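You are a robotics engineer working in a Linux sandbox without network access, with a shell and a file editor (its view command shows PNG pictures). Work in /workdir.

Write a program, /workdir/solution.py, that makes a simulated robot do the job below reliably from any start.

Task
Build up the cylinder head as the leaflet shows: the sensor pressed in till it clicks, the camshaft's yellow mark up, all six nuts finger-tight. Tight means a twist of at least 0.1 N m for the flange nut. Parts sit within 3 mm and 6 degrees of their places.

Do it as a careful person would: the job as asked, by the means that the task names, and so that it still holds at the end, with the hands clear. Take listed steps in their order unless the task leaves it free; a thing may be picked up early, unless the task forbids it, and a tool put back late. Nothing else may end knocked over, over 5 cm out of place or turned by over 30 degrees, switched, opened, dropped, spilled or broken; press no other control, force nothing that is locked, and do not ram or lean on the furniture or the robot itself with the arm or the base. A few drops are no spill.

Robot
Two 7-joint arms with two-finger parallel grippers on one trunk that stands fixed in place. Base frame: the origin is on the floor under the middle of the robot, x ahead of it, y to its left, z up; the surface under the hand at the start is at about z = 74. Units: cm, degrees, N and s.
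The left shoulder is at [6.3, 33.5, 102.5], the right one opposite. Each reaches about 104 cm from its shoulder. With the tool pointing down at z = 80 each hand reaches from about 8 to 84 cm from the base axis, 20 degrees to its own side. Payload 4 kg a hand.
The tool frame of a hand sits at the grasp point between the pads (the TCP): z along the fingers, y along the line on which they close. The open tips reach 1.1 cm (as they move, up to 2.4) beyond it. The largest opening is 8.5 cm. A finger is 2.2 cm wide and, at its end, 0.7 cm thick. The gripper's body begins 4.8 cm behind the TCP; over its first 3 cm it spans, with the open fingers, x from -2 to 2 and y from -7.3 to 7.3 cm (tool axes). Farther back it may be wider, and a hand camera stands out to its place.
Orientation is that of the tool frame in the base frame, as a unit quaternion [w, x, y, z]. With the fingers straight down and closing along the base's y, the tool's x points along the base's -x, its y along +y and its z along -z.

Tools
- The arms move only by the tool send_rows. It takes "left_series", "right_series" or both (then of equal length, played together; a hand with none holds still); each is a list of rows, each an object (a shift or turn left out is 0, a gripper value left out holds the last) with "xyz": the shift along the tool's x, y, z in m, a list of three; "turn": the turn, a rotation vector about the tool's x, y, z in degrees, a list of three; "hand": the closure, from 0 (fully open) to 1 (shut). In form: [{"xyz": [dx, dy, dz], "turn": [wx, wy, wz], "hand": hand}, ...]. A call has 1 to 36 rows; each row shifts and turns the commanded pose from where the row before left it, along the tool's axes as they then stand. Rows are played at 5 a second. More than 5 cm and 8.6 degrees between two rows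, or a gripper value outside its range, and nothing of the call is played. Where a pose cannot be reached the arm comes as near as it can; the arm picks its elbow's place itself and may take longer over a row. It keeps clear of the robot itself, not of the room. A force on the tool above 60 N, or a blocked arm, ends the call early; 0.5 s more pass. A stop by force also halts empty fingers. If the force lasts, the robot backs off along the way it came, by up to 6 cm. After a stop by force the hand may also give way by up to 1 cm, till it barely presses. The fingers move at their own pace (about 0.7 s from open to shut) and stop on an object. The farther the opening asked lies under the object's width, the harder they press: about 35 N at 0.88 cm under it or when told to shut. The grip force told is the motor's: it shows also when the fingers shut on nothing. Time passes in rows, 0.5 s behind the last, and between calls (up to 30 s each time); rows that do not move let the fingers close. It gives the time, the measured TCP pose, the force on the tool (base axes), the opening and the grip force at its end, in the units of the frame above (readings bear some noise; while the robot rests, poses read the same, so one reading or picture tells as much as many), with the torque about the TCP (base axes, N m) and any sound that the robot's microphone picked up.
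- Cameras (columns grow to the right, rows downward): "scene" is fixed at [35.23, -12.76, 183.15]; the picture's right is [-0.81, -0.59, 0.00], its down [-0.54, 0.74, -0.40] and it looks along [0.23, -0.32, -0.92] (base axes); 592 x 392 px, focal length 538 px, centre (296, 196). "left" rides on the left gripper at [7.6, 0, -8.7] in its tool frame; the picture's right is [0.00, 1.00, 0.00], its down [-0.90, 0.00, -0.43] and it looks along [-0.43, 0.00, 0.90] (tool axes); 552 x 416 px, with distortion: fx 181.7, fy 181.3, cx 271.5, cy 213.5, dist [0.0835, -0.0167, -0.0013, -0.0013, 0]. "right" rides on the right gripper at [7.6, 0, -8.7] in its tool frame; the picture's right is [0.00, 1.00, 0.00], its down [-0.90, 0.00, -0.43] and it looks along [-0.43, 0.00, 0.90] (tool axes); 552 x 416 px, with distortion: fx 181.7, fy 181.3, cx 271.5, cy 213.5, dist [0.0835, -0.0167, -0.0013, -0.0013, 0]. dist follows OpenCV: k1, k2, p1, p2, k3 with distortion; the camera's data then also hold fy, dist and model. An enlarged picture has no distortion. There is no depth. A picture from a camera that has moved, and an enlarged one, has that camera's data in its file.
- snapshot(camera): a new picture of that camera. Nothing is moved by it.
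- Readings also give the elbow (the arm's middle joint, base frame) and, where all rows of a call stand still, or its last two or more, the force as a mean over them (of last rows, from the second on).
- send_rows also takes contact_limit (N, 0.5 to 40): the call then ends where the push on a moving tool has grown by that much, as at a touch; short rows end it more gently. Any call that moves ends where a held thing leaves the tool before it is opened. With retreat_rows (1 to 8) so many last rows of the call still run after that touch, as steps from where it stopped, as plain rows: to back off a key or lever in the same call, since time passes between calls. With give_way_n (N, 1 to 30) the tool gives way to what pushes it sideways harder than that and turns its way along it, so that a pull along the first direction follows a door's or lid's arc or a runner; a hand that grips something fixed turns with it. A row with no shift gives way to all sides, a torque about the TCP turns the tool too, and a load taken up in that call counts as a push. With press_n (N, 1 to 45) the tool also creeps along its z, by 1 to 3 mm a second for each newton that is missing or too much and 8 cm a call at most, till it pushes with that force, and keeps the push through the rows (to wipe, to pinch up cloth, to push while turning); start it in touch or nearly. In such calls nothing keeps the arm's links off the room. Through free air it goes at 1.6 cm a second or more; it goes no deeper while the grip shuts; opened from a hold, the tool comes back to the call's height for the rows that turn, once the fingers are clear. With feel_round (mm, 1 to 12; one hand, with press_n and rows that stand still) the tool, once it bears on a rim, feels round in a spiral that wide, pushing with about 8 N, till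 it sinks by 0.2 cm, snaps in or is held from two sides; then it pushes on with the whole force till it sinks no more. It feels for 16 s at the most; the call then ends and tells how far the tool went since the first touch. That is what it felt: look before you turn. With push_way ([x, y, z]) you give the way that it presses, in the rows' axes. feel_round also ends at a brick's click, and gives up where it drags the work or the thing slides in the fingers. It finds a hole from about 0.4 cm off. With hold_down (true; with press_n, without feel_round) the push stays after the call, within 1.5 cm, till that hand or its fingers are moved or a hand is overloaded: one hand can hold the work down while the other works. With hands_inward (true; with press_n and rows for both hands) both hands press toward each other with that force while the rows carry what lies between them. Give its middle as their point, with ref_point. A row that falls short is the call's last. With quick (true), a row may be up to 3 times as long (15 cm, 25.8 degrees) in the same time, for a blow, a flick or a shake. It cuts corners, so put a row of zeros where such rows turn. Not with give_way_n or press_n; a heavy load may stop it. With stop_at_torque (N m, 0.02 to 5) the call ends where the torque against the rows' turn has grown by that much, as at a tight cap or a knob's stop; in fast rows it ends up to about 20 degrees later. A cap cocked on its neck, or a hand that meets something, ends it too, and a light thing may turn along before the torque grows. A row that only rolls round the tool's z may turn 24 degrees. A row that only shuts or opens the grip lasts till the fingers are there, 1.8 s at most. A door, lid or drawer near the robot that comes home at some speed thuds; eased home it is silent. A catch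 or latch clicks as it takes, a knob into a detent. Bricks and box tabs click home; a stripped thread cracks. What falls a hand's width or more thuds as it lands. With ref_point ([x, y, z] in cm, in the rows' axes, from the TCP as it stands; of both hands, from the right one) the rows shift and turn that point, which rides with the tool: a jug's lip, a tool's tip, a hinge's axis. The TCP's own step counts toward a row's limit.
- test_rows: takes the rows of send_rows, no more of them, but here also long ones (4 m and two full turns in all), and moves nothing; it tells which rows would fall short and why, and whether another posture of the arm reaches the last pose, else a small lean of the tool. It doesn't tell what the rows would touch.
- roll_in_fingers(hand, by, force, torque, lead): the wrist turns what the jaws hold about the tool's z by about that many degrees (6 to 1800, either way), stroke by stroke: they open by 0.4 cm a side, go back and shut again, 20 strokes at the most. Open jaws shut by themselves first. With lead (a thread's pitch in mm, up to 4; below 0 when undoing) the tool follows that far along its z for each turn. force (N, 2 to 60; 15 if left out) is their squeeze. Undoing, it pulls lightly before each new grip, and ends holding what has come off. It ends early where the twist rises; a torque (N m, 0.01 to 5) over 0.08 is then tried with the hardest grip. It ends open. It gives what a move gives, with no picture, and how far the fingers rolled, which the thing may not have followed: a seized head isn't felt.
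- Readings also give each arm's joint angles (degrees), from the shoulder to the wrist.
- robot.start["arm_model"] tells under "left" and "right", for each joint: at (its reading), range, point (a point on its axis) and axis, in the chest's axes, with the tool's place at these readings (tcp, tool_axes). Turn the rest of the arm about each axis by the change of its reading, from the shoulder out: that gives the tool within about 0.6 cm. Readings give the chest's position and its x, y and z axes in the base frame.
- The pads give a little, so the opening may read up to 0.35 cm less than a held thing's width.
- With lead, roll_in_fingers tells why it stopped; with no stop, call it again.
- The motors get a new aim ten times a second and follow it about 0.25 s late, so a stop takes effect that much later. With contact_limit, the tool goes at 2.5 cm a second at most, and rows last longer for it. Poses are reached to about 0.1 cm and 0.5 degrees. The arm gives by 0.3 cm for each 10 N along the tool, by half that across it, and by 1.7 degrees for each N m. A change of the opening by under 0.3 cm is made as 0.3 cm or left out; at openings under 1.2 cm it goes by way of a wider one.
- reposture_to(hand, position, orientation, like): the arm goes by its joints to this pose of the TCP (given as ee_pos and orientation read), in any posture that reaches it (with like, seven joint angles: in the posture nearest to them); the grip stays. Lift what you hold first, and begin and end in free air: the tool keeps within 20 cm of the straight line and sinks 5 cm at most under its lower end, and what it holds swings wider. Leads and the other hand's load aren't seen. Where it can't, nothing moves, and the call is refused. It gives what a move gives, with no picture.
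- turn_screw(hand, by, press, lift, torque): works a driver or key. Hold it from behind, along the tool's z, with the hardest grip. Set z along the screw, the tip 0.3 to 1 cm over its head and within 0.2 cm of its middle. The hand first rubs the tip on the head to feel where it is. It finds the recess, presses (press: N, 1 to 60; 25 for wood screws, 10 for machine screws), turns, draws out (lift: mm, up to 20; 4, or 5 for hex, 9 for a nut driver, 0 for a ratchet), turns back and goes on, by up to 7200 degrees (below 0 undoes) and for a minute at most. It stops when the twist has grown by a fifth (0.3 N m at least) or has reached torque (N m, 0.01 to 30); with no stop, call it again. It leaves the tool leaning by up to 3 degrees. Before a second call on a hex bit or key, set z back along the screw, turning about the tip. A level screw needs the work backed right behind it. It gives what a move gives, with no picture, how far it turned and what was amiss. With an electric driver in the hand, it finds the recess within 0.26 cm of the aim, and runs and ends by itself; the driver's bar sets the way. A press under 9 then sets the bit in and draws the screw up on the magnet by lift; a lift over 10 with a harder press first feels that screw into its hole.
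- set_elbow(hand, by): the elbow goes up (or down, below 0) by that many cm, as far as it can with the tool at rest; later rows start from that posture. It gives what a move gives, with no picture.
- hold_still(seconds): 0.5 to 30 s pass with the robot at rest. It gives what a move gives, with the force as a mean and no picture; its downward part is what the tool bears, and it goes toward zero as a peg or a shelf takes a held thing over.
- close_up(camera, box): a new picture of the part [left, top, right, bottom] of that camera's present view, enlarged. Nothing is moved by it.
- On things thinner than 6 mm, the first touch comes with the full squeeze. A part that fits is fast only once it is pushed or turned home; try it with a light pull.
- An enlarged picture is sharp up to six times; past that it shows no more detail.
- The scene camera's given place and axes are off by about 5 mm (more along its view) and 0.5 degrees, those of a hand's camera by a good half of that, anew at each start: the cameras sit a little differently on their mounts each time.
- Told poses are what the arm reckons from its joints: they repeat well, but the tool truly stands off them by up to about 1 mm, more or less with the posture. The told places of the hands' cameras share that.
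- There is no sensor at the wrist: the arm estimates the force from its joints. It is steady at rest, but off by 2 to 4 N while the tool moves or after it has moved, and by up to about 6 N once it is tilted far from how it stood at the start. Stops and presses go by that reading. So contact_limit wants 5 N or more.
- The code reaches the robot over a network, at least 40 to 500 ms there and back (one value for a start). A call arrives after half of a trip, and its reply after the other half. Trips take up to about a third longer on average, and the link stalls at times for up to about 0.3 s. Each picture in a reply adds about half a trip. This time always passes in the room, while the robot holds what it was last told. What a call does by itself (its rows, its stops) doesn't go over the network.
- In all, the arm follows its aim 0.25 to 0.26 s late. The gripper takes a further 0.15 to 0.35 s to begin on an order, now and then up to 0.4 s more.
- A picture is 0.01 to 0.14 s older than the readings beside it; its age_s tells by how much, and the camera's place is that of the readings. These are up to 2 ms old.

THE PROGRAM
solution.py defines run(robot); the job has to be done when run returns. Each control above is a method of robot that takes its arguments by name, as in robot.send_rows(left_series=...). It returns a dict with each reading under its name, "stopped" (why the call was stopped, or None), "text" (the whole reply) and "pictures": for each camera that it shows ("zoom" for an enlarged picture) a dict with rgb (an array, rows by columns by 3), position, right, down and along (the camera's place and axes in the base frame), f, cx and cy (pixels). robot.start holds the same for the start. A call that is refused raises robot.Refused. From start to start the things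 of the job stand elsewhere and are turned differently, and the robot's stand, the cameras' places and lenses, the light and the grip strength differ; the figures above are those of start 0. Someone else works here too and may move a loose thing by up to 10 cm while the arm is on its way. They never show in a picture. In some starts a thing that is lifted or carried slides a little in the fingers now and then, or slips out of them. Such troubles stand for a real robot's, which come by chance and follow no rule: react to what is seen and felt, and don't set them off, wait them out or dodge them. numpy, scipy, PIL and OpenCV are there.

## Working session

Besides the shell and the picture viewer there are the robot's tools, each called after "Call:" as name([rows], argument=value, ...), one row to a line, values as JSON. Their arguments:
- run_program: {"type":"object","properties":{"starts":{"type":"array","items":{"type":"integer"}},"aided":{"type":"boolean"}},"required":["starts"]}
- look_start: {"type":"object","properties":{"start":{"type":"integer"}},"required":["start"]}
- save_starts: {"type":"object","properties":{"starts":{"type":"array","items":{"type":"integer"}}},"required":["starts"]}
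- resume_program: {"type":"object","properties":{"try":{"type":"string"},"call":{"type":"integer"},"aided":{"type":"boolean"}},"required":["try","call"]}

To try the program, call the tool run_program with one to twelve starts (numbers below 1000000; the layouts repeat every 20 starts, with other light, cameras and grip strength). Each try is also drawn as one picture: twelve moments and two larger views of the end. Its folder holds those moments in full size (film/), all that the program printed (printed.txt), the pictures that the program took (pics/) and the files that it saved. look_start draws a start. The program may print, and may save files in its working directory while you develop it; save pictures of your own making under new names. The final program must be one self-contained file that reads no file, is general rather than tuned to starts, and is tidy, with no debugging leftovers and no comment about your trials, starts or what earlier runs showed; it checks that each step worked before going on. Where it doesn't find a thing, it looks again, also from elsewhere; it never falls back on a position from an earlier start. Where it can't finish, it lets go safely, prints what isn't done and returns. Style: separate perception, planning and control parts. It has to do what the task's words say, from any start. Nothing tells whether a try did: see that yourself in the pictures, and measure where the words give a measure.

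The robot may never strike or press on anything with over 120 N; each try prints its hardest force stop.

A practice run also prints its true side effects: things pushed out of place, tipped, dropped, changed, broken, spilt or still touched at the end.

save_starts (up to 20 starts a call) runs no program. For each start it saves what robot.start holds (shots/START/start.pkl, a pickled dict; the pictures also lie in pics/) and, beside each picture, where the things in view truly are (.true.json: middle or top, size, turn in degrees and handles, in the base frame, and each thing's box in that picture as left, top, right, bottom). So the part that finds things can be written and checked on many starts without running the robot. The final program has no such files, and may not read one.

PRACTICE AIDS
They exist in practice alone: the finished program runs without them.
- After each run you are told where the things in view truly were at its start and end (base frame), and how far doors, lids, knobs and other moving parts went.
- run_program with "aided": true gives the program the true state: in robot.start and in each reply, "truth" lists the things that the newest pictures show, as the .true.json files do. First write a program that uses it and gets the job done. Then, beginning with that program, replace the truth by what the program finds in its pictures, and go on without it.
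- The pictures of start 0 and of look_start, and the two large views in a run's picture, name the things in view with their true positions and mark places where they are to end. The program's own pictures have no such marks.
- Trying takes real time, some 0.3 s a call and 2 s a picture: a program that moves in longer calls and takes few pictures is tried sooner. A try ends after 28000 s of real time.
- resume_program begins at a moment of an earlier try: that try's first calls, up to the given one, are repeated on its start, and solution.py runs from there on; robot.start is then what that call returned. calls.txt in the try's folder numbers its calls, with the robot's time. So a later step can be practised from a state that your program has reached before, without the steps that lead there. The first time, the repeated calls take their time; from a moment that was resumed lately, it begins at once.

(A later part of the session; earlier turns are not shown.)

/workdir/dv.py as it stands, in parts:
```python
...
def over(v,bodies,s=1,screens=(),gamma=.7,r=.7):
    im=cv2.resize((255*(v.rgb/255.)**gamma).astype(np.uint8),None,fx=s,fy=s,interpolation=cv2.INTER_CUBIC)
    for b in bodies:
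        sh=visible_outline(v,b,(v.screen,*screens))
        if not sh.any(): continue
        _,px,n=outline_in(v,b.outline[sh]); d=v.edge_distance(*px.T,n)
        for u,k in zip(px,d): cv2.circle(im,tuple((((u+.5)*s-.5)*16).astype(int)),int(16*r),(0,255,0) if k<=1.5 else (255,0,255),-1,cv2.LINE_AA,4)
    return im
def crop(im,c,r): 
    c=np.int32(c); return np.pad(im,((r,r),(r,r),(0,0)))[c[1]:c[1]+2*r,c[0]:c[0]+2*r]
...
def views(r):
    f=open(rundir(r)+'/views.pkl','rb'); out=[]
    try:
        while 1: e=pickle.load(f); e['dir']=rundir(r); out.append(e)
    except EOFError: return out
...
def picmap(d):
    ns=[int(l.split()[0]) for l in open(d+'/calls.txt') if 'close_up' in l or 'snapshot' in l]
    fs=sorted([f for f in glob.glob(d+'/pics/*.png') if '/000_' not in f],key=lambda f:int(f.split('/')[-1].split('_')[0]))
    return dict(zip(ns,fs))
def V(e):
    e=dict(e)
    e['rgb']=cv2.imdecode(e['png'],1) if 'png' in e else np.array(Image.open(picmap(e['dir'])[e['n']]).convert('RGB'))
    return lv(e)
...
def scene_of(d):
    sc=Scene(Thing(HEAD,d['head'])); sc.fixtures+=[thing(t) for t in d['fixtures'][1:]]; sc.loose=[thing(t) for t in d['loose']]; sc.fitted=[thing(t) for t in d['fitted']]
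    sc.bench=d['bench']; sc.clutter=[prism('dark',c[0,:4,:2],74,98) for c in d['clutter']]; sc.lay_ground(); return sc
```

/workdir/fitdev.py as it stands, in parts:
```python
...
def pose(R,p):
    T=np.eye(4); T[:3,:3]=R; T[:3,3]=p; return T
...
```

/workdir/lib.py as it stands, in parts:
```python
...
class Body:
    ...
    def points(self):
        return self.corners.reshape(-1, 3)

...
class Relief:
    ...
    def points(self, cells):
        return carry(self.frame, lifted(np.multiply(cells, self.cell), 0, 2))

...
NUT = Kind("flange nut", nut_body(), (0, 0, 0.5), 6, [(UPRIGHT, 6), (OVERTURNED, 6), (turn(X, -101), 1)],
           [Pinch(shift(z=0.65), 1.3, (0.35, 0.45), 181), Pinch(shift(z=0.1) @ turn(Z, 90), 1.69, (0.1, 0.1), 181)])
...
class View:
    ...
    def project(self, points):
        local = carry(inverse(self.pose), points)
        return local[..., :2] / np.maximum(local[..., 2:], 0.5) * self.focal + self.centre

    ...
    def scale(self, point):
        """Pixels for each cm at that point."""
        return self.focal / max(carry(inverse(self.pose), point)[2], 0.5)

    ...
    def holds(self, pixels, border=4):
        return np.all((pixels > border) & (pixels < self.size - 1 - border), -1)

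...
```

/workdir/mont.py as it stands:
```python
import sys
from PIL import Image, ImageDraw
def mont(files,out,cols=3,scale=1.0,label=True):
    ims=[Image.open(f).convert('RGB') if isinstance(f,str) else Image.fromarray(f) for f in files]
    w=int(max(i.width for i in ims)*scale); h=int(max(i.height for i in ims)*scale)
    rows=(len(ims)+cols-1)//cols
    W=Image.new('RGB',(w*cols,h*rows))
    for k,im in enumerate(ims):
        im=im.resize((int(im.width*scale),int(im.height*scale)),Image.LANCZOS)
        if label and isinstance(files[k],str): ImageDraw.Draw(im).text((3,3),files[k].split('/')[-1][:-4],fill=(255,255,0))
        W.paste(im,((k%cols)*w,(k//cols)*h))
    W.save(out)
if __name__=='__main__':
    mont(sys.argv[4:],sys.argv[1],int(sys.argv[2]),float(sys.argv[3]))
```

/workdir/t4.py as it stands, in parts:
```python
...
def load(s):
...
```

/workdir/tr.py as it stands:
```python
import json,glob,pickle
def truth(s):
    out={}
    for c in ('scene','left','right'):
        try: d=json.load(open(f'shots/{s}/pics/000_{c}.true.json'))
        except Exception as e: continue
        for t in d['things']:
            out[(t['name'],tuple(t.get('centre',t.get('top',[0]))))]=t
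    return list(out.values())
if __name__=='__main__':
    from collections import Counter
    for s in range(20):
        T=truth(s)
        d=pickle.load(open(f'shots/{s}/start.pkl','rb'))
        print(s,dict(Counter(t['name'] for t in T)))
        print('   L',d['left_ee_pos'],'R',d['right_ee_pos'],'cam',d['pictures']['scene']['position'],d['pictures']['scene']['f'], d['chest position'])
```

```bash
cd /workdir && cat v/p1.txt v/p2.txt | sed 's/array//g; s/  */ /g' | cut -c1-170
```

```text
0 sensor [-12. -11. 1.] [-1. -0. -0.] r 6.5 1.9 8 8 4s stop
0 total 20 10
1 adjuster [-16. -9. 1.] [-1. 0. -0.] r 8.5 1.2 45 45 1s stop
1 follower [-30. 13. 1.] [ 0. -0. 1.] l 4.6 1.4 8 8 3s stop
1 follower [-13. 17. 1.] [0. 0. 1.] r 5.7 1.4 30 30 3s stop
1 sensor [-19. 10. 1.] [-1. -0. -0.] l 8.8 1.9 8 8 4s stop
1 total 23 14
2 adjuster [-18. -1. 1.] [-1. -0. -0.] l 7.2 1.2 30 60 1s stop
2 sensor [ -7. -10. 1.] [-1. 0. -0.] l 8.8 5.2 15 8 4s stop
2 total 21 9
5 missing lash adjuster []
5 missing roller follower []
5 total 17 3
6 follower [-18. -2. 1.] [ 1. 0. -0.] l 7.7 5.9 30 60 3s stop
6 sensor [-7. 12. 1.] [-1. 0. 0.] l 8.1 1.9 8 8 4s stop
6 ange nut [41. 1. 1.] [-0. 0. -1.] r 12.0 1.7 45 34 3s stop
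6 ange nut [30. 0. 1.] [ 0. 1. -0.2] r 10.0 1.7 4 4 3s stop
6 ange nut [36. 2. 1.] [ 0. 1. -0.2] r 10.0 1.7 4 4 3s stop
6 ange nut [30. 0. 1.] [ 0. 1. -0.2] r 10.0 1.7 4 4 3s stop
6 ange nut [36. 2. 1.] [ 0. 1. -0.2] r 10.0 1.7 4 4 3s stop
6 ange nut [30. 0. 1.] [ 0. 1. -0.2] r 10.0 1.7 4 4 3s stop
6 ange nut [36. 2. 1.] [ 0. 1. -0.2] r 10.0 1.7 4 4 3s stop
6 ange nut [30. 0. 1.] [ 0. 1. -0.2] r 10.0 1.7 4 4 3s stop
6 ange nut [36. 2. 1.] [ 0. 1. -0.2] r 10.0 1.7 4 4 3s stop
6 ange nut [30. 0. 1.] [ 0. 1. -0.2] r 10.0 1.7 4 4 3s stop
6 ange nut [36. 2. 1.] [ 0. 1. -0.2] r 10.0 1.7 4 4 3s stop
6 ange nut [30. 0. 1.] [ 0. 1. -0.2] r 10.0 1.7 4 4 3s stop
6 ange nut [36. 2. 1.] [ 0. 1. -0.2] r 10.0 1.7 4 4 3s stop
6 ange nut [30. 0. 1.] [ 0. 1. -0.2] r 10.0 1.7 4 4 3s stop
6 ange nut [36. 2. 1.] [ 0. 1. -0.2] r 10.0 1.7 4 4 3s stop
6 ange nut [30. 0. 1.] [ 0. 1. -0.2] r 10.0 1.7 4 4 3s stop
6 ange nut [36. 2. 1.] [ 0. 1. -0.2] r 10.0 1.7 4 4 3s stop
6 ange nut [30. 0. 1.] [ 0. 1. -0.2] r 10.0 1.7 4 4 3s stop
6 ange nut [36. 2. 1.] [-0. 1. -0.2] r 10.0 1.7 4 4 3s stop
6 ange nut [30. 0. 1.] [-0. 1. -0.2] r 10.0 1.7 4 4 3s stop
6 ange nut [36. 2. 1.] [-0. 1. -0.2] r 10.0 1.7 4 4 3s stop
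6 ange nut [30. 0. 1.] [-0. 1. -0.2] r 10.0 1.7 4 4 3s stop
6 ange nut [36. 2. 1.] [-0. 1. -0.2] r 10.0 1.7 4 4 3s stop
6 ange nut [30. 0. 1.] [-0. 1. -0.2] r 10.0 1.7 4 4 3s stop
6 ange nut [36. 2. 1.] [-0. 1. -0.2] r 10.0 1.7 4 4 3s stop
6 ange nut [30. 0. 1.] [-0. 1. -0.2] r 10.0 1.7 4 4 3s stop
6 ange nut [36. 2. 1.] [-0. 1. -0.2] r 10.0 1.7 4 4 3s stop
6 ange nut [30. 0. 1.] [-0. 1. -0.2] r 10.0 1.7 4 4 3s stop
6 ange nut [36. 2. 1.] [-0. 1. -0.2] r 10.0 1.7 4 4 3s stop
6 ange nut [30. 0. 1.] [-0. 1. -0.2] r 10.0 1.7 4 4 3s stop
6 ange nut [36. 2. 1.] [-0. 1. -0.2] r 10.0 1.7 4 4 3s stop
6 ange nut [30. 0. 1.] [-0. 1. -0.2] r 10.0 1.7 4 4 3s stop
6 ange nut [36. 2. 1.] [-0. 1. -0.2] r 10.0 1.7 4 4 3s stop
6 ange nut [30. 0. 1.] [-0. 1. -0.2] r 10.0 1.7 4 4 3s stop
6 ange nut [36. 2. 1.] [-0. 1. -0.2] r 10.0 1.7 4 4 3s stop
6 ange nut [30. 0. 1.] [-0. 1. -0.2] r 10.0 1.7 4 4 3s stop
6 ange nut [36. 2. 1.] [-0. 1. -0.2] r 10.0 1.7 4 4 3s stop
6 ange nut [30. 0. 1.] [-0. 1. -0.2] r 10.0 1.7 4 4 3s stop
6 ange nut [36. 2. 1.] [-0. 1. -0.2] r 10.0 1.7 4 4 3s stop
6 ange nut [30. 0. 1.] [-0. 1. -0.2] r 10.0 1.7 4 4 3s stop
6 ange nut [36. 2. 1.] [-0. 1. -0.2] r 10.0 1.7 4 4 3s stop
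6 ange nut [30. 0. 1.] [-0. 1. -0.2] r 10.0 1.7 4 4 3s stop
6 ange nut [36. 2. 1.] [-0. 1. -0.2] r 10.0 1.7 4 4 3s stop
6 ange nut [30. 0. 1.] [-0. 1. -0.2] r 10.0 1.7 4 4 3s stop
6 ange nut [36. 2. 1.] [-0. 1. -0.2] r 10.0 1.7 4 3 3s stop
6 ange nut [30. 0. 1.] [-0. 1. -0.2] r 10.0 1.7 4 2 3s stop
6 ange nut [36. 2. 1.] [-0. 1. -0.2] r 10.1 1.7 3 1 3s stop
6 ange nut [30. 0. 1.] [-0. 1. -0.2] r 10.1 1.7 2 2 3s stop
6 ange nut [36. 2. 1.] [-0. 0.9 -0.1] r 10.2 1.7 1 5 3s stop
6 ange nut [30. 0. 1.] [-0. 0.9 -0.1] r 10.3 1.7 2 9 3s stop
6 ange nut [37. 2. 1.] [-0. 0.8 -0.1] r 10.5 1.7 8 11 3s stop
6 total 72 165
7 missing roller follower []
7 sensor [-26. -14. 1.] [-1. -0. 0.] l 6.3 1.9 15 15 4s stop
7 total 20 8
8 follower [-17. -4. 1.] [0.2 0.2 1. ] r 4.9 1.4 14 0 3s stop
8 follower [-36. 18. 1.] [ 0. -0. 1.] r 5.4 1.4 30 30 3s stop
8 sensor [-3. 12. 1.] [-1. -0. 0.] r 6.4 1.9 0 0 4s stop
8 total 22 14
9 missing roller follower []
9 total 18 4
10 follower [-33. 18. 1.] [ 0. -0. 1.] r 5.1 1.4 15 15 3s stop
10 sensor [-15. 11. 1.] [-1. -0. -0.] r 6.2 1.9 0 0 4s stop
10 total 21 12
11 follower [-17. 16. 1.] [ 0. -0. 1.] l 4.7 1.4 15 15 3s stop
11 missing camshaft []
11 ange nut [32. 1. 1.] [-0. -0. -1.] r 11.1 1.7 30 49 3s stop
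11 ange nut [31. -5. 1.] [ 0.9 -0.5 -0.2] r 9.4 1.7 4 4 3s stop
11 ange nut [ 33. -11. 1.] [ 0.9 -0.5 -0.2] r 9.3 1.7 4 4 3s stop
11 ange nut [38. -7. 1.] [ 0.9 -0.5 -0.2] r 9.3 1.7 4 4 3s stop
11 ange nut [ 31. -10. 1.] [ 0.9 -0.5 -0.2] r 9.3 1.7 4 4 3s stop
11 ange nut [37. -8. 1.] [ 0.9 -0.5 -0.2] r 9.4 1.7 4 4 3s stop
11 ange nut [ 31. -10. 1.] [ 0.9 -0.5 -0.2] r 9.3 1.7 4 4 3s stop
11 ange nut [37. -8. 1.] [ 0.9 -0.5 -0.2] r 9.4 1.7 4 4 3s stop
11 ange nut [ 31. -10. 1.] [ 0.9 -0.5 -0.2] r 9.3 1.7 4 4 3s stop
11 ange nut [37. -8. 1.] [ 0.9 -0.5 -0.2] r 9.4 1.7 4 4 3s stop
11 ange nut [ 31. -10. 1.] [ 0.9 -0.5 -0.2] r 9.3 1.7 4 4 3s stop
11 ange nut [37. -8. 1.] [ 0.9 -0.5 -0.2] r 9.4 1.7 4 4 3s stop
11 ange nut [ 31. -10. 1.] [ 0.9 -0.5 -0.2] r 9.3 1.7 4 4 3s stop
11 ange nut [37. -8. 1.] [ 0.9 -0.5 -0.2] r 9.4 1.7 4 4 3s stop
11 ange nut [ 31. -10. 1.] [ 0.9 -0.5 -0.2] r 9.3 1.7 4 4 3s stop
11 ange nut [37. -8. 1.] [ 0.9 -0.5 -0.2] r 9.4 1.7 4 4 3s stop
11 ange nut [ 31. -10. 1.] [ 0.9 -0.5 -0.2] r 9.3 1.7 4 4 3s stop
11 ange nut [37. -8. 1.] [ 0.9 -0.5 -0.2] r 9.4 1.7 4 4 3s stop
11 ange nut [ 31. -10. 1.] [ 0.9 -0.5 -0.2] r 9.3 1.7 4 4 3s stop
11 ange nut [37. -8. 1.] [ 0.9 -0.5 -0.2] r 9.4 1.7 4 4 3s stop
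11 ange nut [ 31. -10. 1.] [ 0.9 -0.5 -0.2] r 9.3 1.7 4 4 3s stop
11 ange nut [37. -8. 1.] [ 0.9 -0.5 -0.2] r 9.4 1.7 4 4 3s stop
11 ange nut [ 31. -10. 1.] [ 0.9 -0.5 -0.2] r 9.3 1.7 4 4 3s stop
11 ange nut [37. -8. 1.] [ 0.9 -0.5 -0.2] r 9.4 1.7 4 4 3s stop
11 ange nut [ 31. -10. 1.] [ 0.9 -0.5 -0.2] r 9.3 1.7 4 4 3s stop
11 ange nut [37. -8. 1.] [ 0.9 -0.5 -0.2] r 9.4 1.7 4 4 3s stop
11 ange nut [ 31. -10. 1.] [ 0.9 -0.5 -0.2] r 9.3 1.7 4 4 3s stop
11 ange nut [37. -8. 1.] [ 0.9 -0.5 -0.2] r 9.4 1.7 4 4 3s stop
11 ange nut [ 31. -10. 1.] [ 0.9 -0.5 -0.2] r 9.3 1.7 4 4 3s stop
11 ange nut [37. -8. 1.] [ 0.9 -0.5 -0.2] r 9.4 1.7 4 4 3s stop
11 ange nut [ 31. -10. 1.] [ 0.9 -0.5 -0.2] r 9.3 1.7 4 4 3s stop
11 ange nut [37. -8. 1.] [ 0.9 -0.5 -0.2] r 9.4 1.7 4 4 3s stop
11 ange nut [ 31. -10. 1.] [ 0.9 -0.5 -0.2] r 9.3 1.7 4 4 3s stop
11 ange nut [37. -8. 1.] [ 0.9 -0.5 -0.2] r 9.4 1.7 4 4 3s stop
11 ange nut [ 31. -10. 1.] [ 0.9 -0.5 -0.2] r 9.3 1.7 4 4 3s stop
11 ange nut [37. -8. 1.] [ 0.9 -0.5 -0.2] r 9.4 1.7 4 4 3s stop
11 ange nut [ 31. -10. 1.] [ 0.9 -0.5 -0.2] r 9.3 1.7 4 4 3s stop
11 ange nut [37. -8. 1.] [ 0.9 -0.5 -0.2] r 9.4 1.7 4 4 3s stop
11 ange nut [ 31. -10. 1.] [ 0.9 -0.5 -0.2] r 9.3 1.7 4 4 3s stop
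11 ange nut [37. -8. 1.] [ 0.9 -0.5 -0.2] r 9.4 1.7 4 4 3s stop
11 ange nut [ 31. -10. 1.] [ 0.9 -0.5 -0.2] r 9.3 1.7 4 4 3s stop
11 ange nut [37. -8. 1.] [ 0.8 -0.5 -0.2] r 9.4 1.7 4 4 3s stop
11 ange nut [ 31. -10. 1.] [ 0.8 -0.5 -0.2] r 9.3 1.7 4 4 3s stop
11 ange nut [37. -8. 1.] [ 0.8 -0.5 -0.2] r 9.4 1.7 4 4 3s stop
11 ange nut [ 31. -10. 1.] [ 0.8 -0.5 -0.2] r 9.3 1.7 4 4 3s stop
11 ange nut [37. -8. 1.] [ 0.8 -0.5 -0.2] r 9.4 1.7 4 4 3s stop
11 ange nut [ 31. -10. 1.] [ 0.8 -0.5 -0.2] r 9.4 1.7 4 4 3s stop
11 ange nut [37. -8. 1.] [ 0.8 -0.5 -0.2] r 9.4 1.7 4 5 3s stop
11 ange nut [ 31. -10. 1.] [ 0.8 -0.5 -0.2] r 9.4 1.7 4 9 3s stop
11 ange nut [37. -8. 1.] [ 0.8 -0.6 -0.2] r 9.6 1.7 5 16 3s stop
11 ange nut [ 30. -10. 1.] [ 0.8 -0.6 -0.2] r 9.7 1.7 9 26 3s stop
11 ange nut [37. -8. 1.] [ 0.7 -0.8 -0.2] l 12.4 1.3 33 36 3s stop
11 NONE flange nut [(([ 9.6, 11. , 0.5]), ([-0., 0., 1.])), (([-24.8, -6.6, 1.6]), ([ 0.7, -1. , -0.2]))]
11 total 71 159
12 follower [-16. -9. 1.] [ 1. -0. 0.] r 8.6 5.9 30 60 3s stop
12 total 20 8
13 follower [-6. -9. 1.] [1. 0. 0.] l 9.0 5.9 30 60 3s stop
13 sensor [-22. 17. 1.] [-1. -0. 0.] l 8.8 1.9 15 15 4s stop
13 missing flange nut []
13 total 21 11
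14 sensor [-45. 6. 1.] [-1. -0. 0.] r 7.6 5.2 23 0 4s stop
14 ange nut [35. 0. 1.] [-0. 0. -1.] r 11.9 1.7 45 34 3s stop
14 ange nut [-10. 13. 1.] [-0.9 -0.5 -0.2] r 9.8 1.7 4 4 3s stop
14 ange nut [-25. -6. 2.] [-0.9 -0.5 -0.2] r 9.7 1.7 4 4 4s stop
14 ange nut [-10. 13. 1.] [-0.9 -0.5 -0.2] r 9.8 1.7 4 4 4s stop
14 ange nut [-25. -6. 2.] [-0.9 -0.5 -0.2] r 9.7 1.7 4 4 4s stop
14 ange nut [-10. 13. 1.] [-0.9 -0.5 -0.2] r 9.8 1.7 4 4 3s stop
14 ange nut [-25. -6. 2.] [-0.9 -0.5 -0.2] r 9.7 1.7 4 4 4s stop
14 ange nut [-10. 13. 1.] [-0.9 -0.5 -0.2] r 9.8 1.7 4 4 3s stop
14 ange nut [-25. -6. 2.] [-0.9 -0.5 -0.2] r 9.7 1.7 4 4 4s stop
14 ange nut [-10. 13. 1.] [-0.9 -0.5 -0.2] r 9.8 1.7 4 4 3s stop
14 ange nut [-25. -6. 2.] [-0.9 -0.5 -0.2] r 9.7 1.7 4 4 3s stop
14 ange nut [-10. 13. 1.] [-0.9 -0.5 -0.2] r 9.8 1.7 4 4 3s stop
14 ange nut [-25. -6. 2.] [-0.9 -0.5 -0.2] r 9.7 1.7 4 4 4s stop
14 ange nut [-10. 13. 1.] [-0.9 -0.5 -0.2] r 9.8 1.7 4 4 4s stop
14 ange nut [-25. -6. 2.] [-0.9 -0.5 -0.2] r 9.7 1.7 4 4 4s stop
14 ange nut [-10. 13. 1.] [-0.9 -0.5 -0.2] r 9.8 1.7 4 4 3s stop
14 ange nut [-25. -6. 2.] [-0.9 -0.5 -0.2] r 9.7 1.7 4 4 3s stop
14 ange nut [-10. 13. 1.] [-0.9 -0.5 -0.2] r 9.8 1.7 4 4 4s stop
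14 ange nut [-25. -6. 2.] [-0.9 -0.5 -0.2] r 9.7 1.7 4 4 4s stop
14 ange nut [-10. 13. 1.] [-0.9 -0.5 -0.2] r 9.8 1.7 4 4 3s stop
14 ange nut [-25. -6. 2.] [-0.9 -0.5 -0.2] r 9.7 1.7 4 4 4s stop
14 ange nut [-10. 13. 1.] [-0.9 -0.5 -0.2] r 9.8 1.7 4 4 3s stop
14 ange nut [-25. -6. 2.] [-0.9 -0.5 -0.2] r 9.7 1.7 4 4 4s stop
14 ange nut [-10. 13. 1.] [-0.9 -0.5 -0.2] r 9.8 1.7 4 4 4s stop
14 ange nut [-25. -6. 2.] [-0.9 -0.5 -0.2] r 9.7 1.7 4 4 4s stop
14 ange nut [-10. 13. 1.] [-0.9 -0.5 -0.2] r 9.8 1.7 4 4 3s stop
14 ange nut [-25. -6. 2.] [-0.9 -0.5 -0.2] r 9.7 1.7 4 4 4s stop
14 ange nut [-10. 13. 1.] [-0.9 -0.5 -0.2] r 9.8 1.7 4 4 3s stop
14 ange nut [-25. -6. 2.] [-0.9 -0.5 -0.2] r 9.7 1.7 4 4 4s stop
14 ange nut [-10. 13. 1.] [-0.9 -0.5 -0.2] r 9.8 1.7 4 4 4s stop
14 ange nut [-25. -6. 2.] [-0.9 -0.5 -0.2] r 9.7 1.7 4 4 4s stop
14 ange nut [-10. 13. 1.] [-0.9 -0.5 -0.2] r 9.8 1.7 4 4 4s stop
14 ange nut [-25. -6. 2.] [-0.9 -0.5 -0.2] r 9.7 1.7 4 4 3s stop
14 ange nut [-10. 13. 1.] [-0.9 -0.5 -0.2] r 9.8 1.7 4 4 3s stop
14 ange nut [-25. -6. 2.] [-0.9 -0.5 -0.2] r 9.7 1.7 4 4 3s stop
14 ange nut [-10. 13. 1.] [-0.9 -0.5 -0.2] r 9.8 1.7 4 4 3s stop
14 ange nut [-25. -6. 2.] [-0.9 -0.5 -0.2] r 9.7 1.7 4 4 3s stop
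14 ange nut [-10. 13. 1.] [-0.9 -0.5 -0.2] r 9.8 1.7 4 4 3s stop
14 ange nut [-25. -6. 2.] [-0.9 -0.5 -0.2] r 9.7 1.7 4 4 3s stop
14 ange nut [-10. 13. 1.] [-0.8 -0.5 -0.2] r 9.8 1.7 4 4 3s stop
14 ange nut [-25. -6. 2.] [-0.8 -0.5 -0.2] r 9.7 1.7 4 4 4s stop
14 ange nut [-10. 13. 1.] [-0.8 -0.5 -0.2] r 9.8 1.7 4 4 3s stop
14 ange nut [-25. -6. 2.] [-0.8 -0.5 -0.2] r 9.7 1.7 4 4 4s stop
14 ange nut [-10. 13. 1.] [-0.8 -0.5 -0.2] r 9.8 1.7 4 4 4s stop
14 ange nut [-25. -6. 2.] [-0.8 -0.5 -0.2] r 9.7 1.7 4 4 4s stop
14 ange nut [-10. 13. 1.] [-0.8 -0.5 -0.2] r 9.8 1.7 4 5 3s stop
14 ange nut [-25. -6. 2.] [-0.8 -0.5 -0.2] r 9.7 1.7 4 6 4s stop
14 ange nut [-10. 13. 1.] [-0.8 -0.5 -0.2] r 9.9 1.7 5 8 4s stop
14 ange nut [-25. -6. 2.] [-0.8 -0.5 -0.2] r 9.9 1.7 6 12 4s stop
14 ange nut [-10. 13. 1.] [-0.7 -0.4 -0.2] r 10.1 1.7 8 22 4s stop
14 ange nut [-25. -6. 2.] [-0.6 -0.4 -0.2] r 10.3 1.7 12 43 4s stop
14 ange nut [-10. 13. 1.] [-0.4 -0.3 -0.2] r 10.8 1.7 22 68 3s stop
14 NONE flange nut [(([-24.7, -6.1, 1.6]), ([-0.2, -0.2, -0.3]))]
14 total 72 194
15 missing lash adjuster []
15 sensor [-16. 14. 1.] [-1. 0. 0.] l 8.3 1.9 15 15 4s stop
15 ange nut [39. 9. 1.] [ 0. 0. -1.] r 11.3 1.7 30 49 3s stop
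15 ange nut [31. -4. 1.] [ 0.9 -0.5 -0.2] r 9.3 1.7 4 4 3s stop
15 ange nut [37. -1. 1.] [ 0.9 -0.5 -0.2] r 9.3 1.7 4 4 3s stop
15 ange nut [ 38. -11. 1.] [ 0.9 -0.5 -0.2] r 9.5 1.7 4 4 3s stop
15 ange nut [31. -4. 1.] [ 0.9 -0.5 -0.2] r 9.3 1.7 4 4 3s stop
15 ange nut [37. -1. 1.] [ 0.9 -0.5 -0.2] r 9.3 1.7 4 4 3s stop
15 ange nut [ 38. -11. 1.] [ 0.9 -0.5 -0.2] r 9.5 1.7 4 4 3s stop
15 ange nut [31. -4. 1.] [ 0.9 -0.5 -0.2] r 9.3 1.7 4 4 3s stop
15 ange nut [37. -1. 1.] [ 0.9 -0.5 -0.2] r 9.3 1.7 4 4 3s stop
15 ange nut [ 38. -11. 1.] [ 0.9 -0.5 -0.2] r 9.5 1.7 4 4 3s stop
15 ange nut [31. -4. 1.] [ 0.9 -0.5 -0.2] r 9.3 1.7 4 4 3s stop
15 ange nut [37. -1. 1.] [ 0.9 -0.5 -0.2] r 9.3 1.7 4 4 3s stop
15 ange nut [ 38. -11. 1.] [ 0.9 -0.5 -0.2] r 9.5 1.7 4 4 3s stop
15 ange nut [31. -4. 1.] [ 0.9 -0.5 -0.2] r 9.3 1.7 4 4 3s stop
15 ange nut [37. -1. 1.] [ 0.9 -0.5 -0.2] r 9.3 1.7 4 4 3s stop
15 ange nut [ 38. -11. 1.] [ 0.9 -0.5 -0.2] r 9.5 1.7 4 4 3s stop
15 ange nut [31. -4. 1.] [ 0.9 -0.5 -0.2] r 9.3 1.7 4 4 3s stop
15 ange nut [37. -1. 1.] [ 0.9 -0.5 -0.2] r 9.3 1.7 4 4 3s stop
15 ange nut [ 38. -11. 1.] [ 0.9 -0.5 -0.2] r 9.5 1.7 4 4 3s stop
15 ange nut [31. -4. 1.] [ 0.9 -0.5 -0.2] r 9.3 1.7 4 3 3s stop
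15 ange nut [37. -1. 1.] [ 0.9 -0.5 -0.2] r 9.3 1.7 4 4 3s stop
15 ange nut [ 38. -11. 1.] [ 0.9 -0.5 -0.2] r 9.5 1.7 4 4 3s stop
15 ange nut [31. -4. 1.] [ 0.9 -0.5 -0.2] r 9.3 1.7 3 3 3s stop
15 ange nut [37. -1. 1.] [ 0.9 -0.5 -0.2] r 9.3 1.7 4 4 3s stop
15 ange nut [ 38. -11. 1.] [ 0.9 -0.5 -0.2] r 9.5 1.7 4 4 3s stop
15 ange nut [31. -4. 1.] [ 0.9 -0.5 -0.2] r 9.3 1.7 3 3 3s stop
15 ange nut [37. -1. 1.] [ 0.9 -0.5 -0.2] r 9.3 1.7 4 4 3s stop
15 ange nut [ 38. -11. 1.] [ 0.9 -0.5 -0.2] r 9.5 1.7 4 4 3s stop
15 ange nut [31. -4. 1.] [ 0.9 -0.5 -0.2] r 9.3 1.7 3 3 3s stop
15 ange nut [37. -1. 1.] [ 0.9 -0.5 -0.2] r 9.3 1.7 4 4 3s stop
15 ange nut [ 38. -11. 1.] [ 0.9 -0.5 -0.2] r 9.5 1.7 4 4 3s stop
15 ange nut [31. -4. 1.] [ 0.9 -0.5 -0.2] r 9.3 1.7 3 3 3s stop
15 ange nut [37. -1. 1.] [ 0.9 -0.5 -0.2] r 9.3 1.7 4 4 3s stop
15 ange nut [ 38. -11. 1.] [ 0.9 -0.5 -0.2] r 9.5 1.7 4 4 3s stop
15 ange nut [31. -4. 1.] [ 0.9 -0.5 -0.2] r 9.3 1.7 3 3 3s stop
15 ange nut [37. -1. 1.] [ 0.9 -0.5 -0.2] r 9.3 1.7 4 4 3s stop
15 ange nut [ 38. -11. 1.] [ 0.9 -0.5 -0.2] r 9.5 1.7 4 4 3s stop
15 ange nut [31. -4. 1.] [ 0.9 -0.5 -0.2] r 9.3 1.7 3 3 3s stop
15 ange nut [37. -1. 1.] [ 0.9 -0.5 -0.2] r 9.3 1.7 4 4 3s stop
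15 ange nut [ 38. -11. 1.] [ 0.9 -0.5 -0.2] r 9.5 1.7 4 4 3s stop
15 ange nut [31. -4. 1.] [ 0.8 -0.5 -0.2] r 9.3 1.7 3 3 3s stop
15 ange nut [37. -1. 1.] [ 0.8 -0.5 -0.2] r 9.3 1.7 4 4 3s stop
15 ange nut [ 38. -11. 1.] [ 0.8 -0.5 -0.2] r 9.5 1.7 4 4 3s stop
15 ange nut [31. -4. 1.] [ 0.8 -0.5 -0.2] r 9.3 1.7 3 3 3s stop
15 ange nut [37. -1. 1.] [ 0.8 -0.5 -0.2] r 9.4 1.7 4 4 3s stop
15 ange nut [ 38. -11. 1.] [ 0.8 -0.5 -0.2] r 9.5 1.7 4 4 3s stop
15 ange nut [31. -4. 1.] [ 0.8 -0.5 -0.2] r 9.3 1.7 3 3 3s stop
15 ange nut [37. -1. 1.] [ 0.8 -0.5 -0.2] r 9.4 1.7 4 5 3s stop
15 ange nut [ 38. -11. 1.] [ 0.8 -0.5 -0.2] r 9.5 1.7 4 6 3s stop
15 ange nut [31. -4. 1.] [ 0.8 -0.4 -0.2] r 9.4 1.7 5 7 3s stop
15 ange nut [37. -1. 1.] [ 0.7 -0.4 -0.2] r 9.7 1.7 6 11 3s stop
15 ange nut [ 38. -11. 1.] [ 0.6 -0.3 -0.2] r 10.1 1.7 7 16 3s stop
15 ange nut [31. -4. 1.] [ 0.4 -0.2 -0.1] r 10.4 1.7 11 25 3s stop
15 ange nut [32. 2. 1.] [-0. 0. -1.] r 11.1 1.7 30 49 3s stop
15 ange nut [ 38. -11. 1.] [ 0. 1. -0.2] r 9.4 1.7 4 4 3s stop
15 ange nut [ 31. -11. 1.] [ 0. 1. -0.2] r 9.3 1.7 4 4 3s stop
15 ange nut [37. -9. 1.] [ 0. 1. -0.2] r 9.4 1.7 4 4 3s stop
15 ange nut [ 31. -11. 1.] [ 0. 1. -0.2] r 9.3 1.7 4 4 3s stop
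15 ange nut [37. -9. 1.] [ 0. 1. -0.2] r 9.4 1.7 4 4 3s stop
15 ange nut [ 31. -11. 1.] [ 0. 1. -0.2] r 9.3 1.7 4 4 3s stop
15 ange nut [37. -9. 1.] [ 0. 1. -0.2] r 9.4 1.7 4 4 3s stop
15 ange nut [ 31. -11. 1.] [ 0. 1. -0.2] r 9.3 1.7 4 4 3s stop
15 ange nut [37. -9. 1.] [ 0. 1. -0.2] r 9.4 1.7 4 4 3s stop
15 ange nut [ 31. -11. 1.] [ 0. 1. -0.2] r 9.3 1.7 4 4 3s stop
15 ange nut [37. -9. 1.] [ 0. 1. -0.2] r 9.4 1.7 4 4 3s stop
15 ange nut [ 31. -11. 1.] [ 0. 1. -0.2] r 9.3 1.7 4 4 3s stop
15 ange nut [37. -9. 1.] [ 0. 1. -0.2] r 9.4 1.7 4 4 3s stop
15 ange nut [ 31. -11. 1.] [ 0. 1. -0.2] r 9.3 1.7 4 4 3s stop
15 ange nut [37. -9. 1.] [ 0. 1. -0.2] r 9.4 1.7 4 4 3s stop
15 ange nut [ 31. -11. 1.] [ 0. 1. -0.2] r 9.3 1.7 4 4 3s stop
15 ange nut [37. -9. 1.] [-0. 1. -0.2] r 9.4 1.7 4 4 3s stop
15 ange nut [ 31. -11. 1.] [-0. 1. -0.2] r 9.3 1.7 4 4 3s stop
15 ange nut [37. -9. 1.] [-0. 1. -0.2] r 9.4 1.7 4 4 3s stop
15 ange nut [ 31. -11. 1.] [-0. 1. -0.2] r 9.3 1.7 4 4 3s stop
15 ange nut [37. -9. 1.] [-0. 1. -0.2] r 9.4 1.7 4 4 3s stop
15 ange nut [ 31. -11. 1.] [-0. 1. -0.2] r 9.3 1.7 4 4 3s stop
15 ange nut [37. -9. 1.] [-0. 1. -0.2] r 9.4 1.7 4 4 3s stop
15 ange nut [ 31. -11. 1.] [-0. 1. -0.2] r 9.3 1.7 4 4 3s stop
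15 ange nut [37. -9. 1.] [-0. 1. -0.2] r 9.4 1.7 4 4 3s stop
15 ange nut [ 31. -11. 1.] [-0. 1. -0.2] r 9.3 1.7 4 4 3s stop
15 ange nut [37. -9. 1.] [-0. 1. -0.2] r 9.4 1.7 4 4 3s stop
15 ange nut [ 31. -11. 1.] [-0. 1. -0.2] r 9.3 1.7 4 4 3s stop
15 ange nut [37. -9. 1.] [-0. 1. -0.2] r 9.4 1.7 4 4 3s stop
15 ange nut [ 31. -11. 1.] [-0. 1. -0.2] r 9.3 1.7 4 4 3s stop
15 ange nut [37. -9. 1.] [-0. 1. -0.2] r 9.4 1.7 4 4 3s stop
15 ange nut [ 31. -11. 1.] [-0. 1. -0.2] r 9.3 1.7 4 4 3s stop
15 ange nut [37. -9. 1.] [-0. 1. -0.2] r 9.4 1.7 4 4 3s stop
15 ange nut [ 31. -11. 1.] [-0. 1. -0.2] r 9.3 1.7 4 4 3s stop
15 ange nut [37. -9. 1.] [-0. 1. -0.2] r 9.4 1.7 4 4 3s stop
15 ange nut [ 31. -11. 1.] [-0. 1. -0.2] r 9.3 1.7 4 4 3s stop
15 ange nut [37. -9. 1.] [-0. 1. -0.2] r 9.4 1.7 4 4 3s stop
15 ange nut [ 31. -11. 1.] [-0. 1. -0.2] r 9.3 1.7 4 4 3s stop
15 ange nut [37. -9. 1.] [-0. 1. -0.2] r 9.4 1.7 4 4 3s stop
15 ange nut [ 31. -11. 1.] [-0. 1. -0.2] r 9.3 1.7 4 4 3s stop
15 ange nut [37. -9. 1.] [-0. 1. -0.2] r 9.4 1.7 4 4 3s stop
15 ange nut [ 31. -11. 1.] [-0. 1. -0.2] r 9.3 1.7 4 4 3s stop
15 ange nut [37. -9. 1.] [-0. 1. -0.2] r 9.4 1.7 4 4 3s stop
15 ange nut [ 31. -11. 1.] [-0. 1. -0.2] r 9.4 1.7 4 4 3s stop
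15 ange nut [37. -9. 1.] [-0. 1. -0.2] r 9.4 1.7 4 4 3s stop
15 ange nut [ 31. -11. 1.] [-0. 1. -0.2] r 9.4 1.7 4 4 3s stop
15 ange nut [37. -9. 1.] [-0. 1. -0.2] r 9.4 1.7 4 4 3s stop
15 ange nut [ 31. -11. 1.] [-0. 1. -0.2] r 9.4 1.7 4 5 3s stop
15 ange nut [37. -9. 1.] [-0. 1. -0.2] r 9.5 1.7 4 6 3s stop
15 ange nut [ 31. -11. 1.] [-0. 0.9 -0.2] r 9.5 1.7 5 7 3s stop
15 ange nut [37. -9. 1.] [-0. 0.9 -0.2] r 9.6 1.7 6 8 3s stop
15 ange nut [ 31. -11. 1.] [-0.1 0.8 -0.2] r 9.8 1.7 7 9 3s stop
15 ange nut [ 37. -10. 1.] [-0.1 0.6 -0.2] r 10.2 1.7 8 9 3s stop
15 NONE flange nut [(([37. , -1.4, 0.8]), ([ 0.2, -0.1, -0.1])), (([ 31.3, -10.8, 0.8]), ([-0. , 0.4, -0.1]))]
15 total 126 352
16 NONE lash adjuster [(([-4. , -7. , 2.4]), ([-0., -0., 1.]))]
16 follower [-17. -5. 1.] [-0.2 -0.2 1. ] l 5.0 1.4 22 8 3s stop
16 sensor [-12. -14. 1.] [-1. 0. -0.] r 6.9 1.9 45 45 1s stop
16 ange nut [34. -0. 1.] [-0. -0. -1.] l 11.8 1.7 30 49 3s stop
16 ange nut [-20. 17. 1.] [ 0. 1. -0.2] l 10.2 1.7 4 4 4s stop
16 ange nut [10. 13. 1.] [ 0. 1. -0.2] l 10.0 1.7 4 4 3s stop
16 ange nut [ 8. 19. 1.] [ 0. 1. -0.2] l 10.1 1.7 4 4 3s stop
16 ange nut [-20. 17. 1.] [ 0. 1. -0.2] l 10.1 1.7 4 4 4s stop
16 ange nut [10. 13. 1.] [ 0. 1. -0.2] l 10.0 1.7 4 4 3s stop
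16 ange nut [ 8. 19. 1.] [ 0. 1. -0.2] l 10.1 1.7 4 4 3s stop
16 ange nut [-20. 17. 1.] [ 0. 1. -0.2] l 10.1 1.7 4 4 4s stop
16 ange nut [10. 13. 1.] [ 0. 1. -0.2] l 10.0 1.7 4 4 3s stop
16 ange nut [ 8. 19. 1.] [ 0. 1. -0.2] l 10.1 1.7 4 4 4s stop
16 ange nut [-20. 17. 1.] [ 0. 1. -0.2] l 10.1 1.7 4 4 4s stop
16 ange nut [10. 13. 1.] [ 0. 1. -0.2] l 10.0 1.7 4 4 3s stop
16 ange nut [ 8. 19. 1.] [ 0. 1. -0.2] l 10.1 1.7 4 4 3s stop
16 ange nut [-20. 17. 1.] [ 0. 1. -0.2] l 10.1 1.7 4 4 4s stop
16 ange nut [10. 13. 1.] [ 0. 1. -0.2] l 10.0 1.7 4 4 3s stop
16 ange nut [ 8. 19. 1.] [ 0. 1. -0.2] l 10.1 1.7 4 4 3s stop
16 ange nut [-20. 17. 1.] [ 0. 1. -0.2] l 10.1 1.7 4 4 4s stop
16 ange nut [10. 13. 1.] [ 0. 1. -0.2] l 10.0 1.7 4 4 4s stop
16 ange nut [ 8. 19. 1.] [ 0. 1. -0.2] l 10.1 1.7 4 4 4s stop
16 ange nut [-20. 17. 1.] [ 0. 1. -0.2] l 10.1 1.7 4 4 4s stop
16 ange nut [10. 13. 1.] [ 0. 1. -0.2] l 10.0 1.7 4 4 3s stop
16 ange nut [ 8. 19. 1.] [ 0. 1. -0.2] l 10.1 1.7 4 4 3s stop
16 ange nut [-20. 17. 1.] [ 0. 1. -0.2] l 10.1 1.7 4 4 4s stop
16 ange nut [10. 13. 1.] [ 0. 1. -0.2] l 10.0 1.7 4 4 4s stop
16 ange nut [ 8. 19. 1.] [ 0. 1. -0.2] l 10.1 1.7 4 4 3s stop
16 ange nut [-20. 17. 1.] [ 0. 1. -0.2] l 10.1 1.7 4 4 3s stop
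16 ange nut [10. 13. 1.] [ 0. 1. -0.2] l 10.0 1.7 4 4 3s stop
16 ange nut [ 8. 19. 1.] [ 0. 1. -0.2] l 10.1 1.7 4 4 3s stop
16 ange nut [-20. 17. 1.] [ 0. 1. -0.2] l 10.1 1.7 4 4 4s stop
16 ange nut [10. 13. 1.] [ 0. 1. -0.2] l 10.0 1.7 4 4 3s stop
16 ange nut [ 8. 19. 1.] [ 0. 1. -0.2] l 10.1 1.7 4 4 3s stop
16 ange nut [-20. 17. 1.] [ 0. 1. -0.2] l 10.1 1.7 4 4 4s stop
16 ange nut [10. 13. 1.] [ 0. 1. -0.2] l 10.0 1.7 4 4 3s stop
16 ange nut [ 8. 19. 1.] [ 0. 1. -0.2] l 10.1 1.7 4 4 3s stop
16 ange nut [-20. 17. 1.] [ 0. 1. -0.2] l 10.1 1.7 4 4 3s stop
16 ange nut [10. 13. 1.] [ 0. 1. -0.2] l 10.0 1.7 4 4 3s stop
16 ange nut [ 8. 19. 1.] [ 0. 1. -0.2] l 10.1 1.7 4 4 3s stop
16 ange nut [-20. 17. 1.] [ 0. 1. -0.2] l 10.1 1.7 4 4 3s stop
16 ange nut [10. 13. 1.] [ 0. 1. -0.2] l 10.0 1.7 4 4 3s stop
16 ange nut [ 8. 19. 1.] [ 0. 1. -0.2] l 10.1 1.7 4 4 3s stop
16 ange nut [-20. 17. 1.] [ 0. 1. -0.2] l 10.1 1.7 4 4 3s stop
16 ange nut [10. 13. 1.] [ 0. 1. -0.2] l 10.0 1.7 4 4 3s stop
16 ange nut [ 8. 19. 1.] [ 0. 1. -0.2] l 10.1 1.7 4 4 3s stop
16 ange nut [-20. 17. 1.] [ 0. 1. -0.2] l 10.1 1.7 4 4 3s stop
16 ange nut [10. 13. 1.] [ 0. 1. -0.2] l 10.0 1.7 4 4 3s stop
16 ange nut [ 8. 19. 1.] [ 0. 1. -0.2] l 10.1 1.7 4 5 3s stop
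16 ange nut [-20. 17. 1.] [ 0. 1. -0.2] l 10.2 1.7 4 6 4s stop
16 ange nut [10. 13. 1.] [ 0. 0.9 -0.2] l 10.1 1.7 5 8 3s stop
16 ange nut [ 8. 19. 1.] [ 0. 0.9 -0.1] l 10.3 1.7 6 11 3s stop
16 ange nut [-20. 17. 1.] [ 0. 0.8 -0.1] l 10.5 1.7 8 15 4s stop
16 ange nut [11. 13. 1.] [ 0. 0.7 -0. ] l 10.7 1.7 11 22 3s stop
16 NONE flange nut [(([ 7.9, 18.4, 0.9]), ([0.1, 0.5, 0. ]))]
16 total 72 191
17 adjuster [-18. -7. 1.] [-1. -0. -0.] l 9.4 1.2 0 0 4s stop
17 follower [-13. -10. 1.] [-0. 0. 1.] l 4.9 1.4 8 8 3s stop
17 total 21 12
18 missing lash adjuster []
18 sensor [-42. -5. 1.] [-1. 0. -0.] l 6.8 1.9 30 60 1s stop
18 camshaft [ 2. 17. 2.] [-0.1 -0.2 1. ] r 6.2 1.9 20 7 1s stop
18 total 21 6
19 missing lash adjuster []
19 follower [-17. 1. 1.] [-0.1 0.2 1. ] r 5.7 1.4 8 8 3s stop
19 total 20 8
```

```bash
cd /workdir && export OMP_NUM_THREADS=1 OPENBLAS_NUM_THREADS=1
cat > a14.py <<'E'
from dv import *
I=[]
for s in (11,14,15):
    L=views(f'019_start{s}'); sc=scene_of(pickle.load(open(f'scenes/{s}.pkl','rb')))
    for t in sc.loose:
        if t.kind is NUT and t.pose[2,2]<0:
            c=[]
            for e in L[:14]:
                v=V(e); p=v.project(t.middle)
                if v.holds(p,30): c.append((v.scale(t.middle),e,p))
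            k,e,p=max(c,key=lambda x:x[0]); v=V(e); I.append(cv2.resize(crop(v.rgb,p,60),None,fx=3,fy=3,interpolation=cv2.INTER_CUBIC)); print(s,k,t.support)
mont(I,'v/a.png',4,1)
E
python3 a14.py
```

```text
11 15.759555913260183 0.9866666666666667
14 15.359970883179974 0.9466666666666667
15 15.862718670821936 0.9102564102564102
15 15.10217337887096 0.9722222222222222
```

View /workdir/v/a.png

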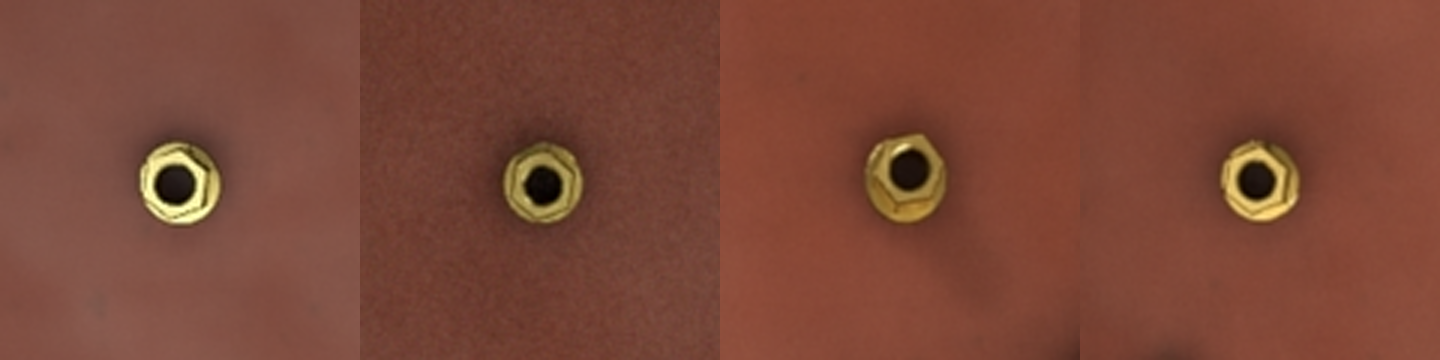

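```bash
cd /workdir && export OMP_NUM_THREADS=1 OPENBLAS_NUM_THREADS=1 && grep -h SURVEY runs/01[6-9]*/log.txt | sed 's/{.*}//' | cut -c1-150; python3 - <<'E'
from dv import *
L=views('019_start9')
print([(e['n'],e['side'][0],e['tag'][0],round(e['f'])) for e in L[:16]])
print(list(picmap(L[0]['dir']).items())[:5])
I=[]
for s in (8,9,14):
    L=views(f'019_start{s}'); sc=scene_of(pickle.load(open(f'scenes/{s}.pkl','rb')))
    c=sc.clutter[0].points[:12].mean(0)
    W=[V(e) for e in L[:14] if e['tag'][0]=='sweep' and e['f']<330]
    v=min(W,key=lambda v:np.linalg.norm(v.project(c)-v.size/2)); im=over(v,[t.body for t in sc.fixtures],1,r=.5)
    cv2.polylines(im,[np.int32(v.project(sc.clutter[0].points[:4]))],True,(0,255,255),1); I.append(im)
mont(I,'v/a.png',3,1)
E
```

```text
[  24   36.0] SURVEY [54.81, -45.66, 74.0] -134.96  clutter [] cal [True, True] cpu 8
[  26   28.4] SURVEY [51.17, -42.29, 74.0] -135.02  clutter [[10.54, 30.21, 12.0]] cal [True, True] cpu 8
[  23   44.6] SURVEY [66.07, -3.48, 74.0] -90.06  clutter [] cal [True, True] cpu 10
[  26   48.1] SURVEY [66.02, 1.38, 74.0] -90.1  clutter [] cal [True, True] cpu 15
[  25   44.8] SURVEY [65.93, 1.53, 74.0] -90.05  clutter [] cal [True, True] cpu 10
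[  24   37.0] SURVEY [51.23, -49.11, 74.0] -135.08  clutter [[22.19, 29.66, 12.0]] cal [True, True] cpu 11
[  25   50.6] SURVEY [65.94, 1.52, 74.0] -90.13  clutter [] cal [True, True] cpu 12
[  24   47.9] SURVEY [65.89, -8.55, 74.0] -90.03  clutter [] cal [True, True] cpu 11
[  24   45.9] SURVEY [65.9, 6.5, 74.0] -90.1  clutter [] cal [True, True] cpu 10
[  27   49.8] SURVEY [57.47, 44.96, 74.0] -45.25  clutter [] cal [True, True] cpu 19
[  24   38.5] SURVEY [51.18, -42.17, 74.0] -135.06  clutter [[13.37, 27.99, 12.0]] cal [True, True] cpu 10
[  23   37.1] SURVEY [47.66, -45.65, 74.0] -135.0  clutter [[-28.65, 35.71, 12.0]] cal [True, True] cpu 11
[(7, 'r', 'survey', 451), (9, 'r', 'sweep', 272), (10, 'r', 'sweep', 558), (11, 'r', 'sweep', 526), (12, 'r', 'sweep', 563), (13, 'r', 'sweep', 604), (15, 'r', 'sweep', 272), (16, 'r', 'sweep', 597), (17, 'r', 'sweep', 557), (18, 'r', 'sweep', 494), (20, 'r', 'sweep', 271), (21, 'r', 'sweep', 504), (22, 'r', 'sweep', 589), (23, 'r', 'sweep', 590), (25, 'r', 'look_at', 543), (27, 'r', 'take', 551)]
[(1, '/workdir/runs/019_start9/pics/001_zoom.png'), (3, '/workdir/runs/019_start9/pics/004_zoom.png'), (5, '/workdir/runs/019_start9/pics/006_scene.png'), (7, '/workdir/runs/019_start9/pics/008_zoom.png'), (9, '/workdir/runs/019_start9/pics/011_zoom.png')]
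```

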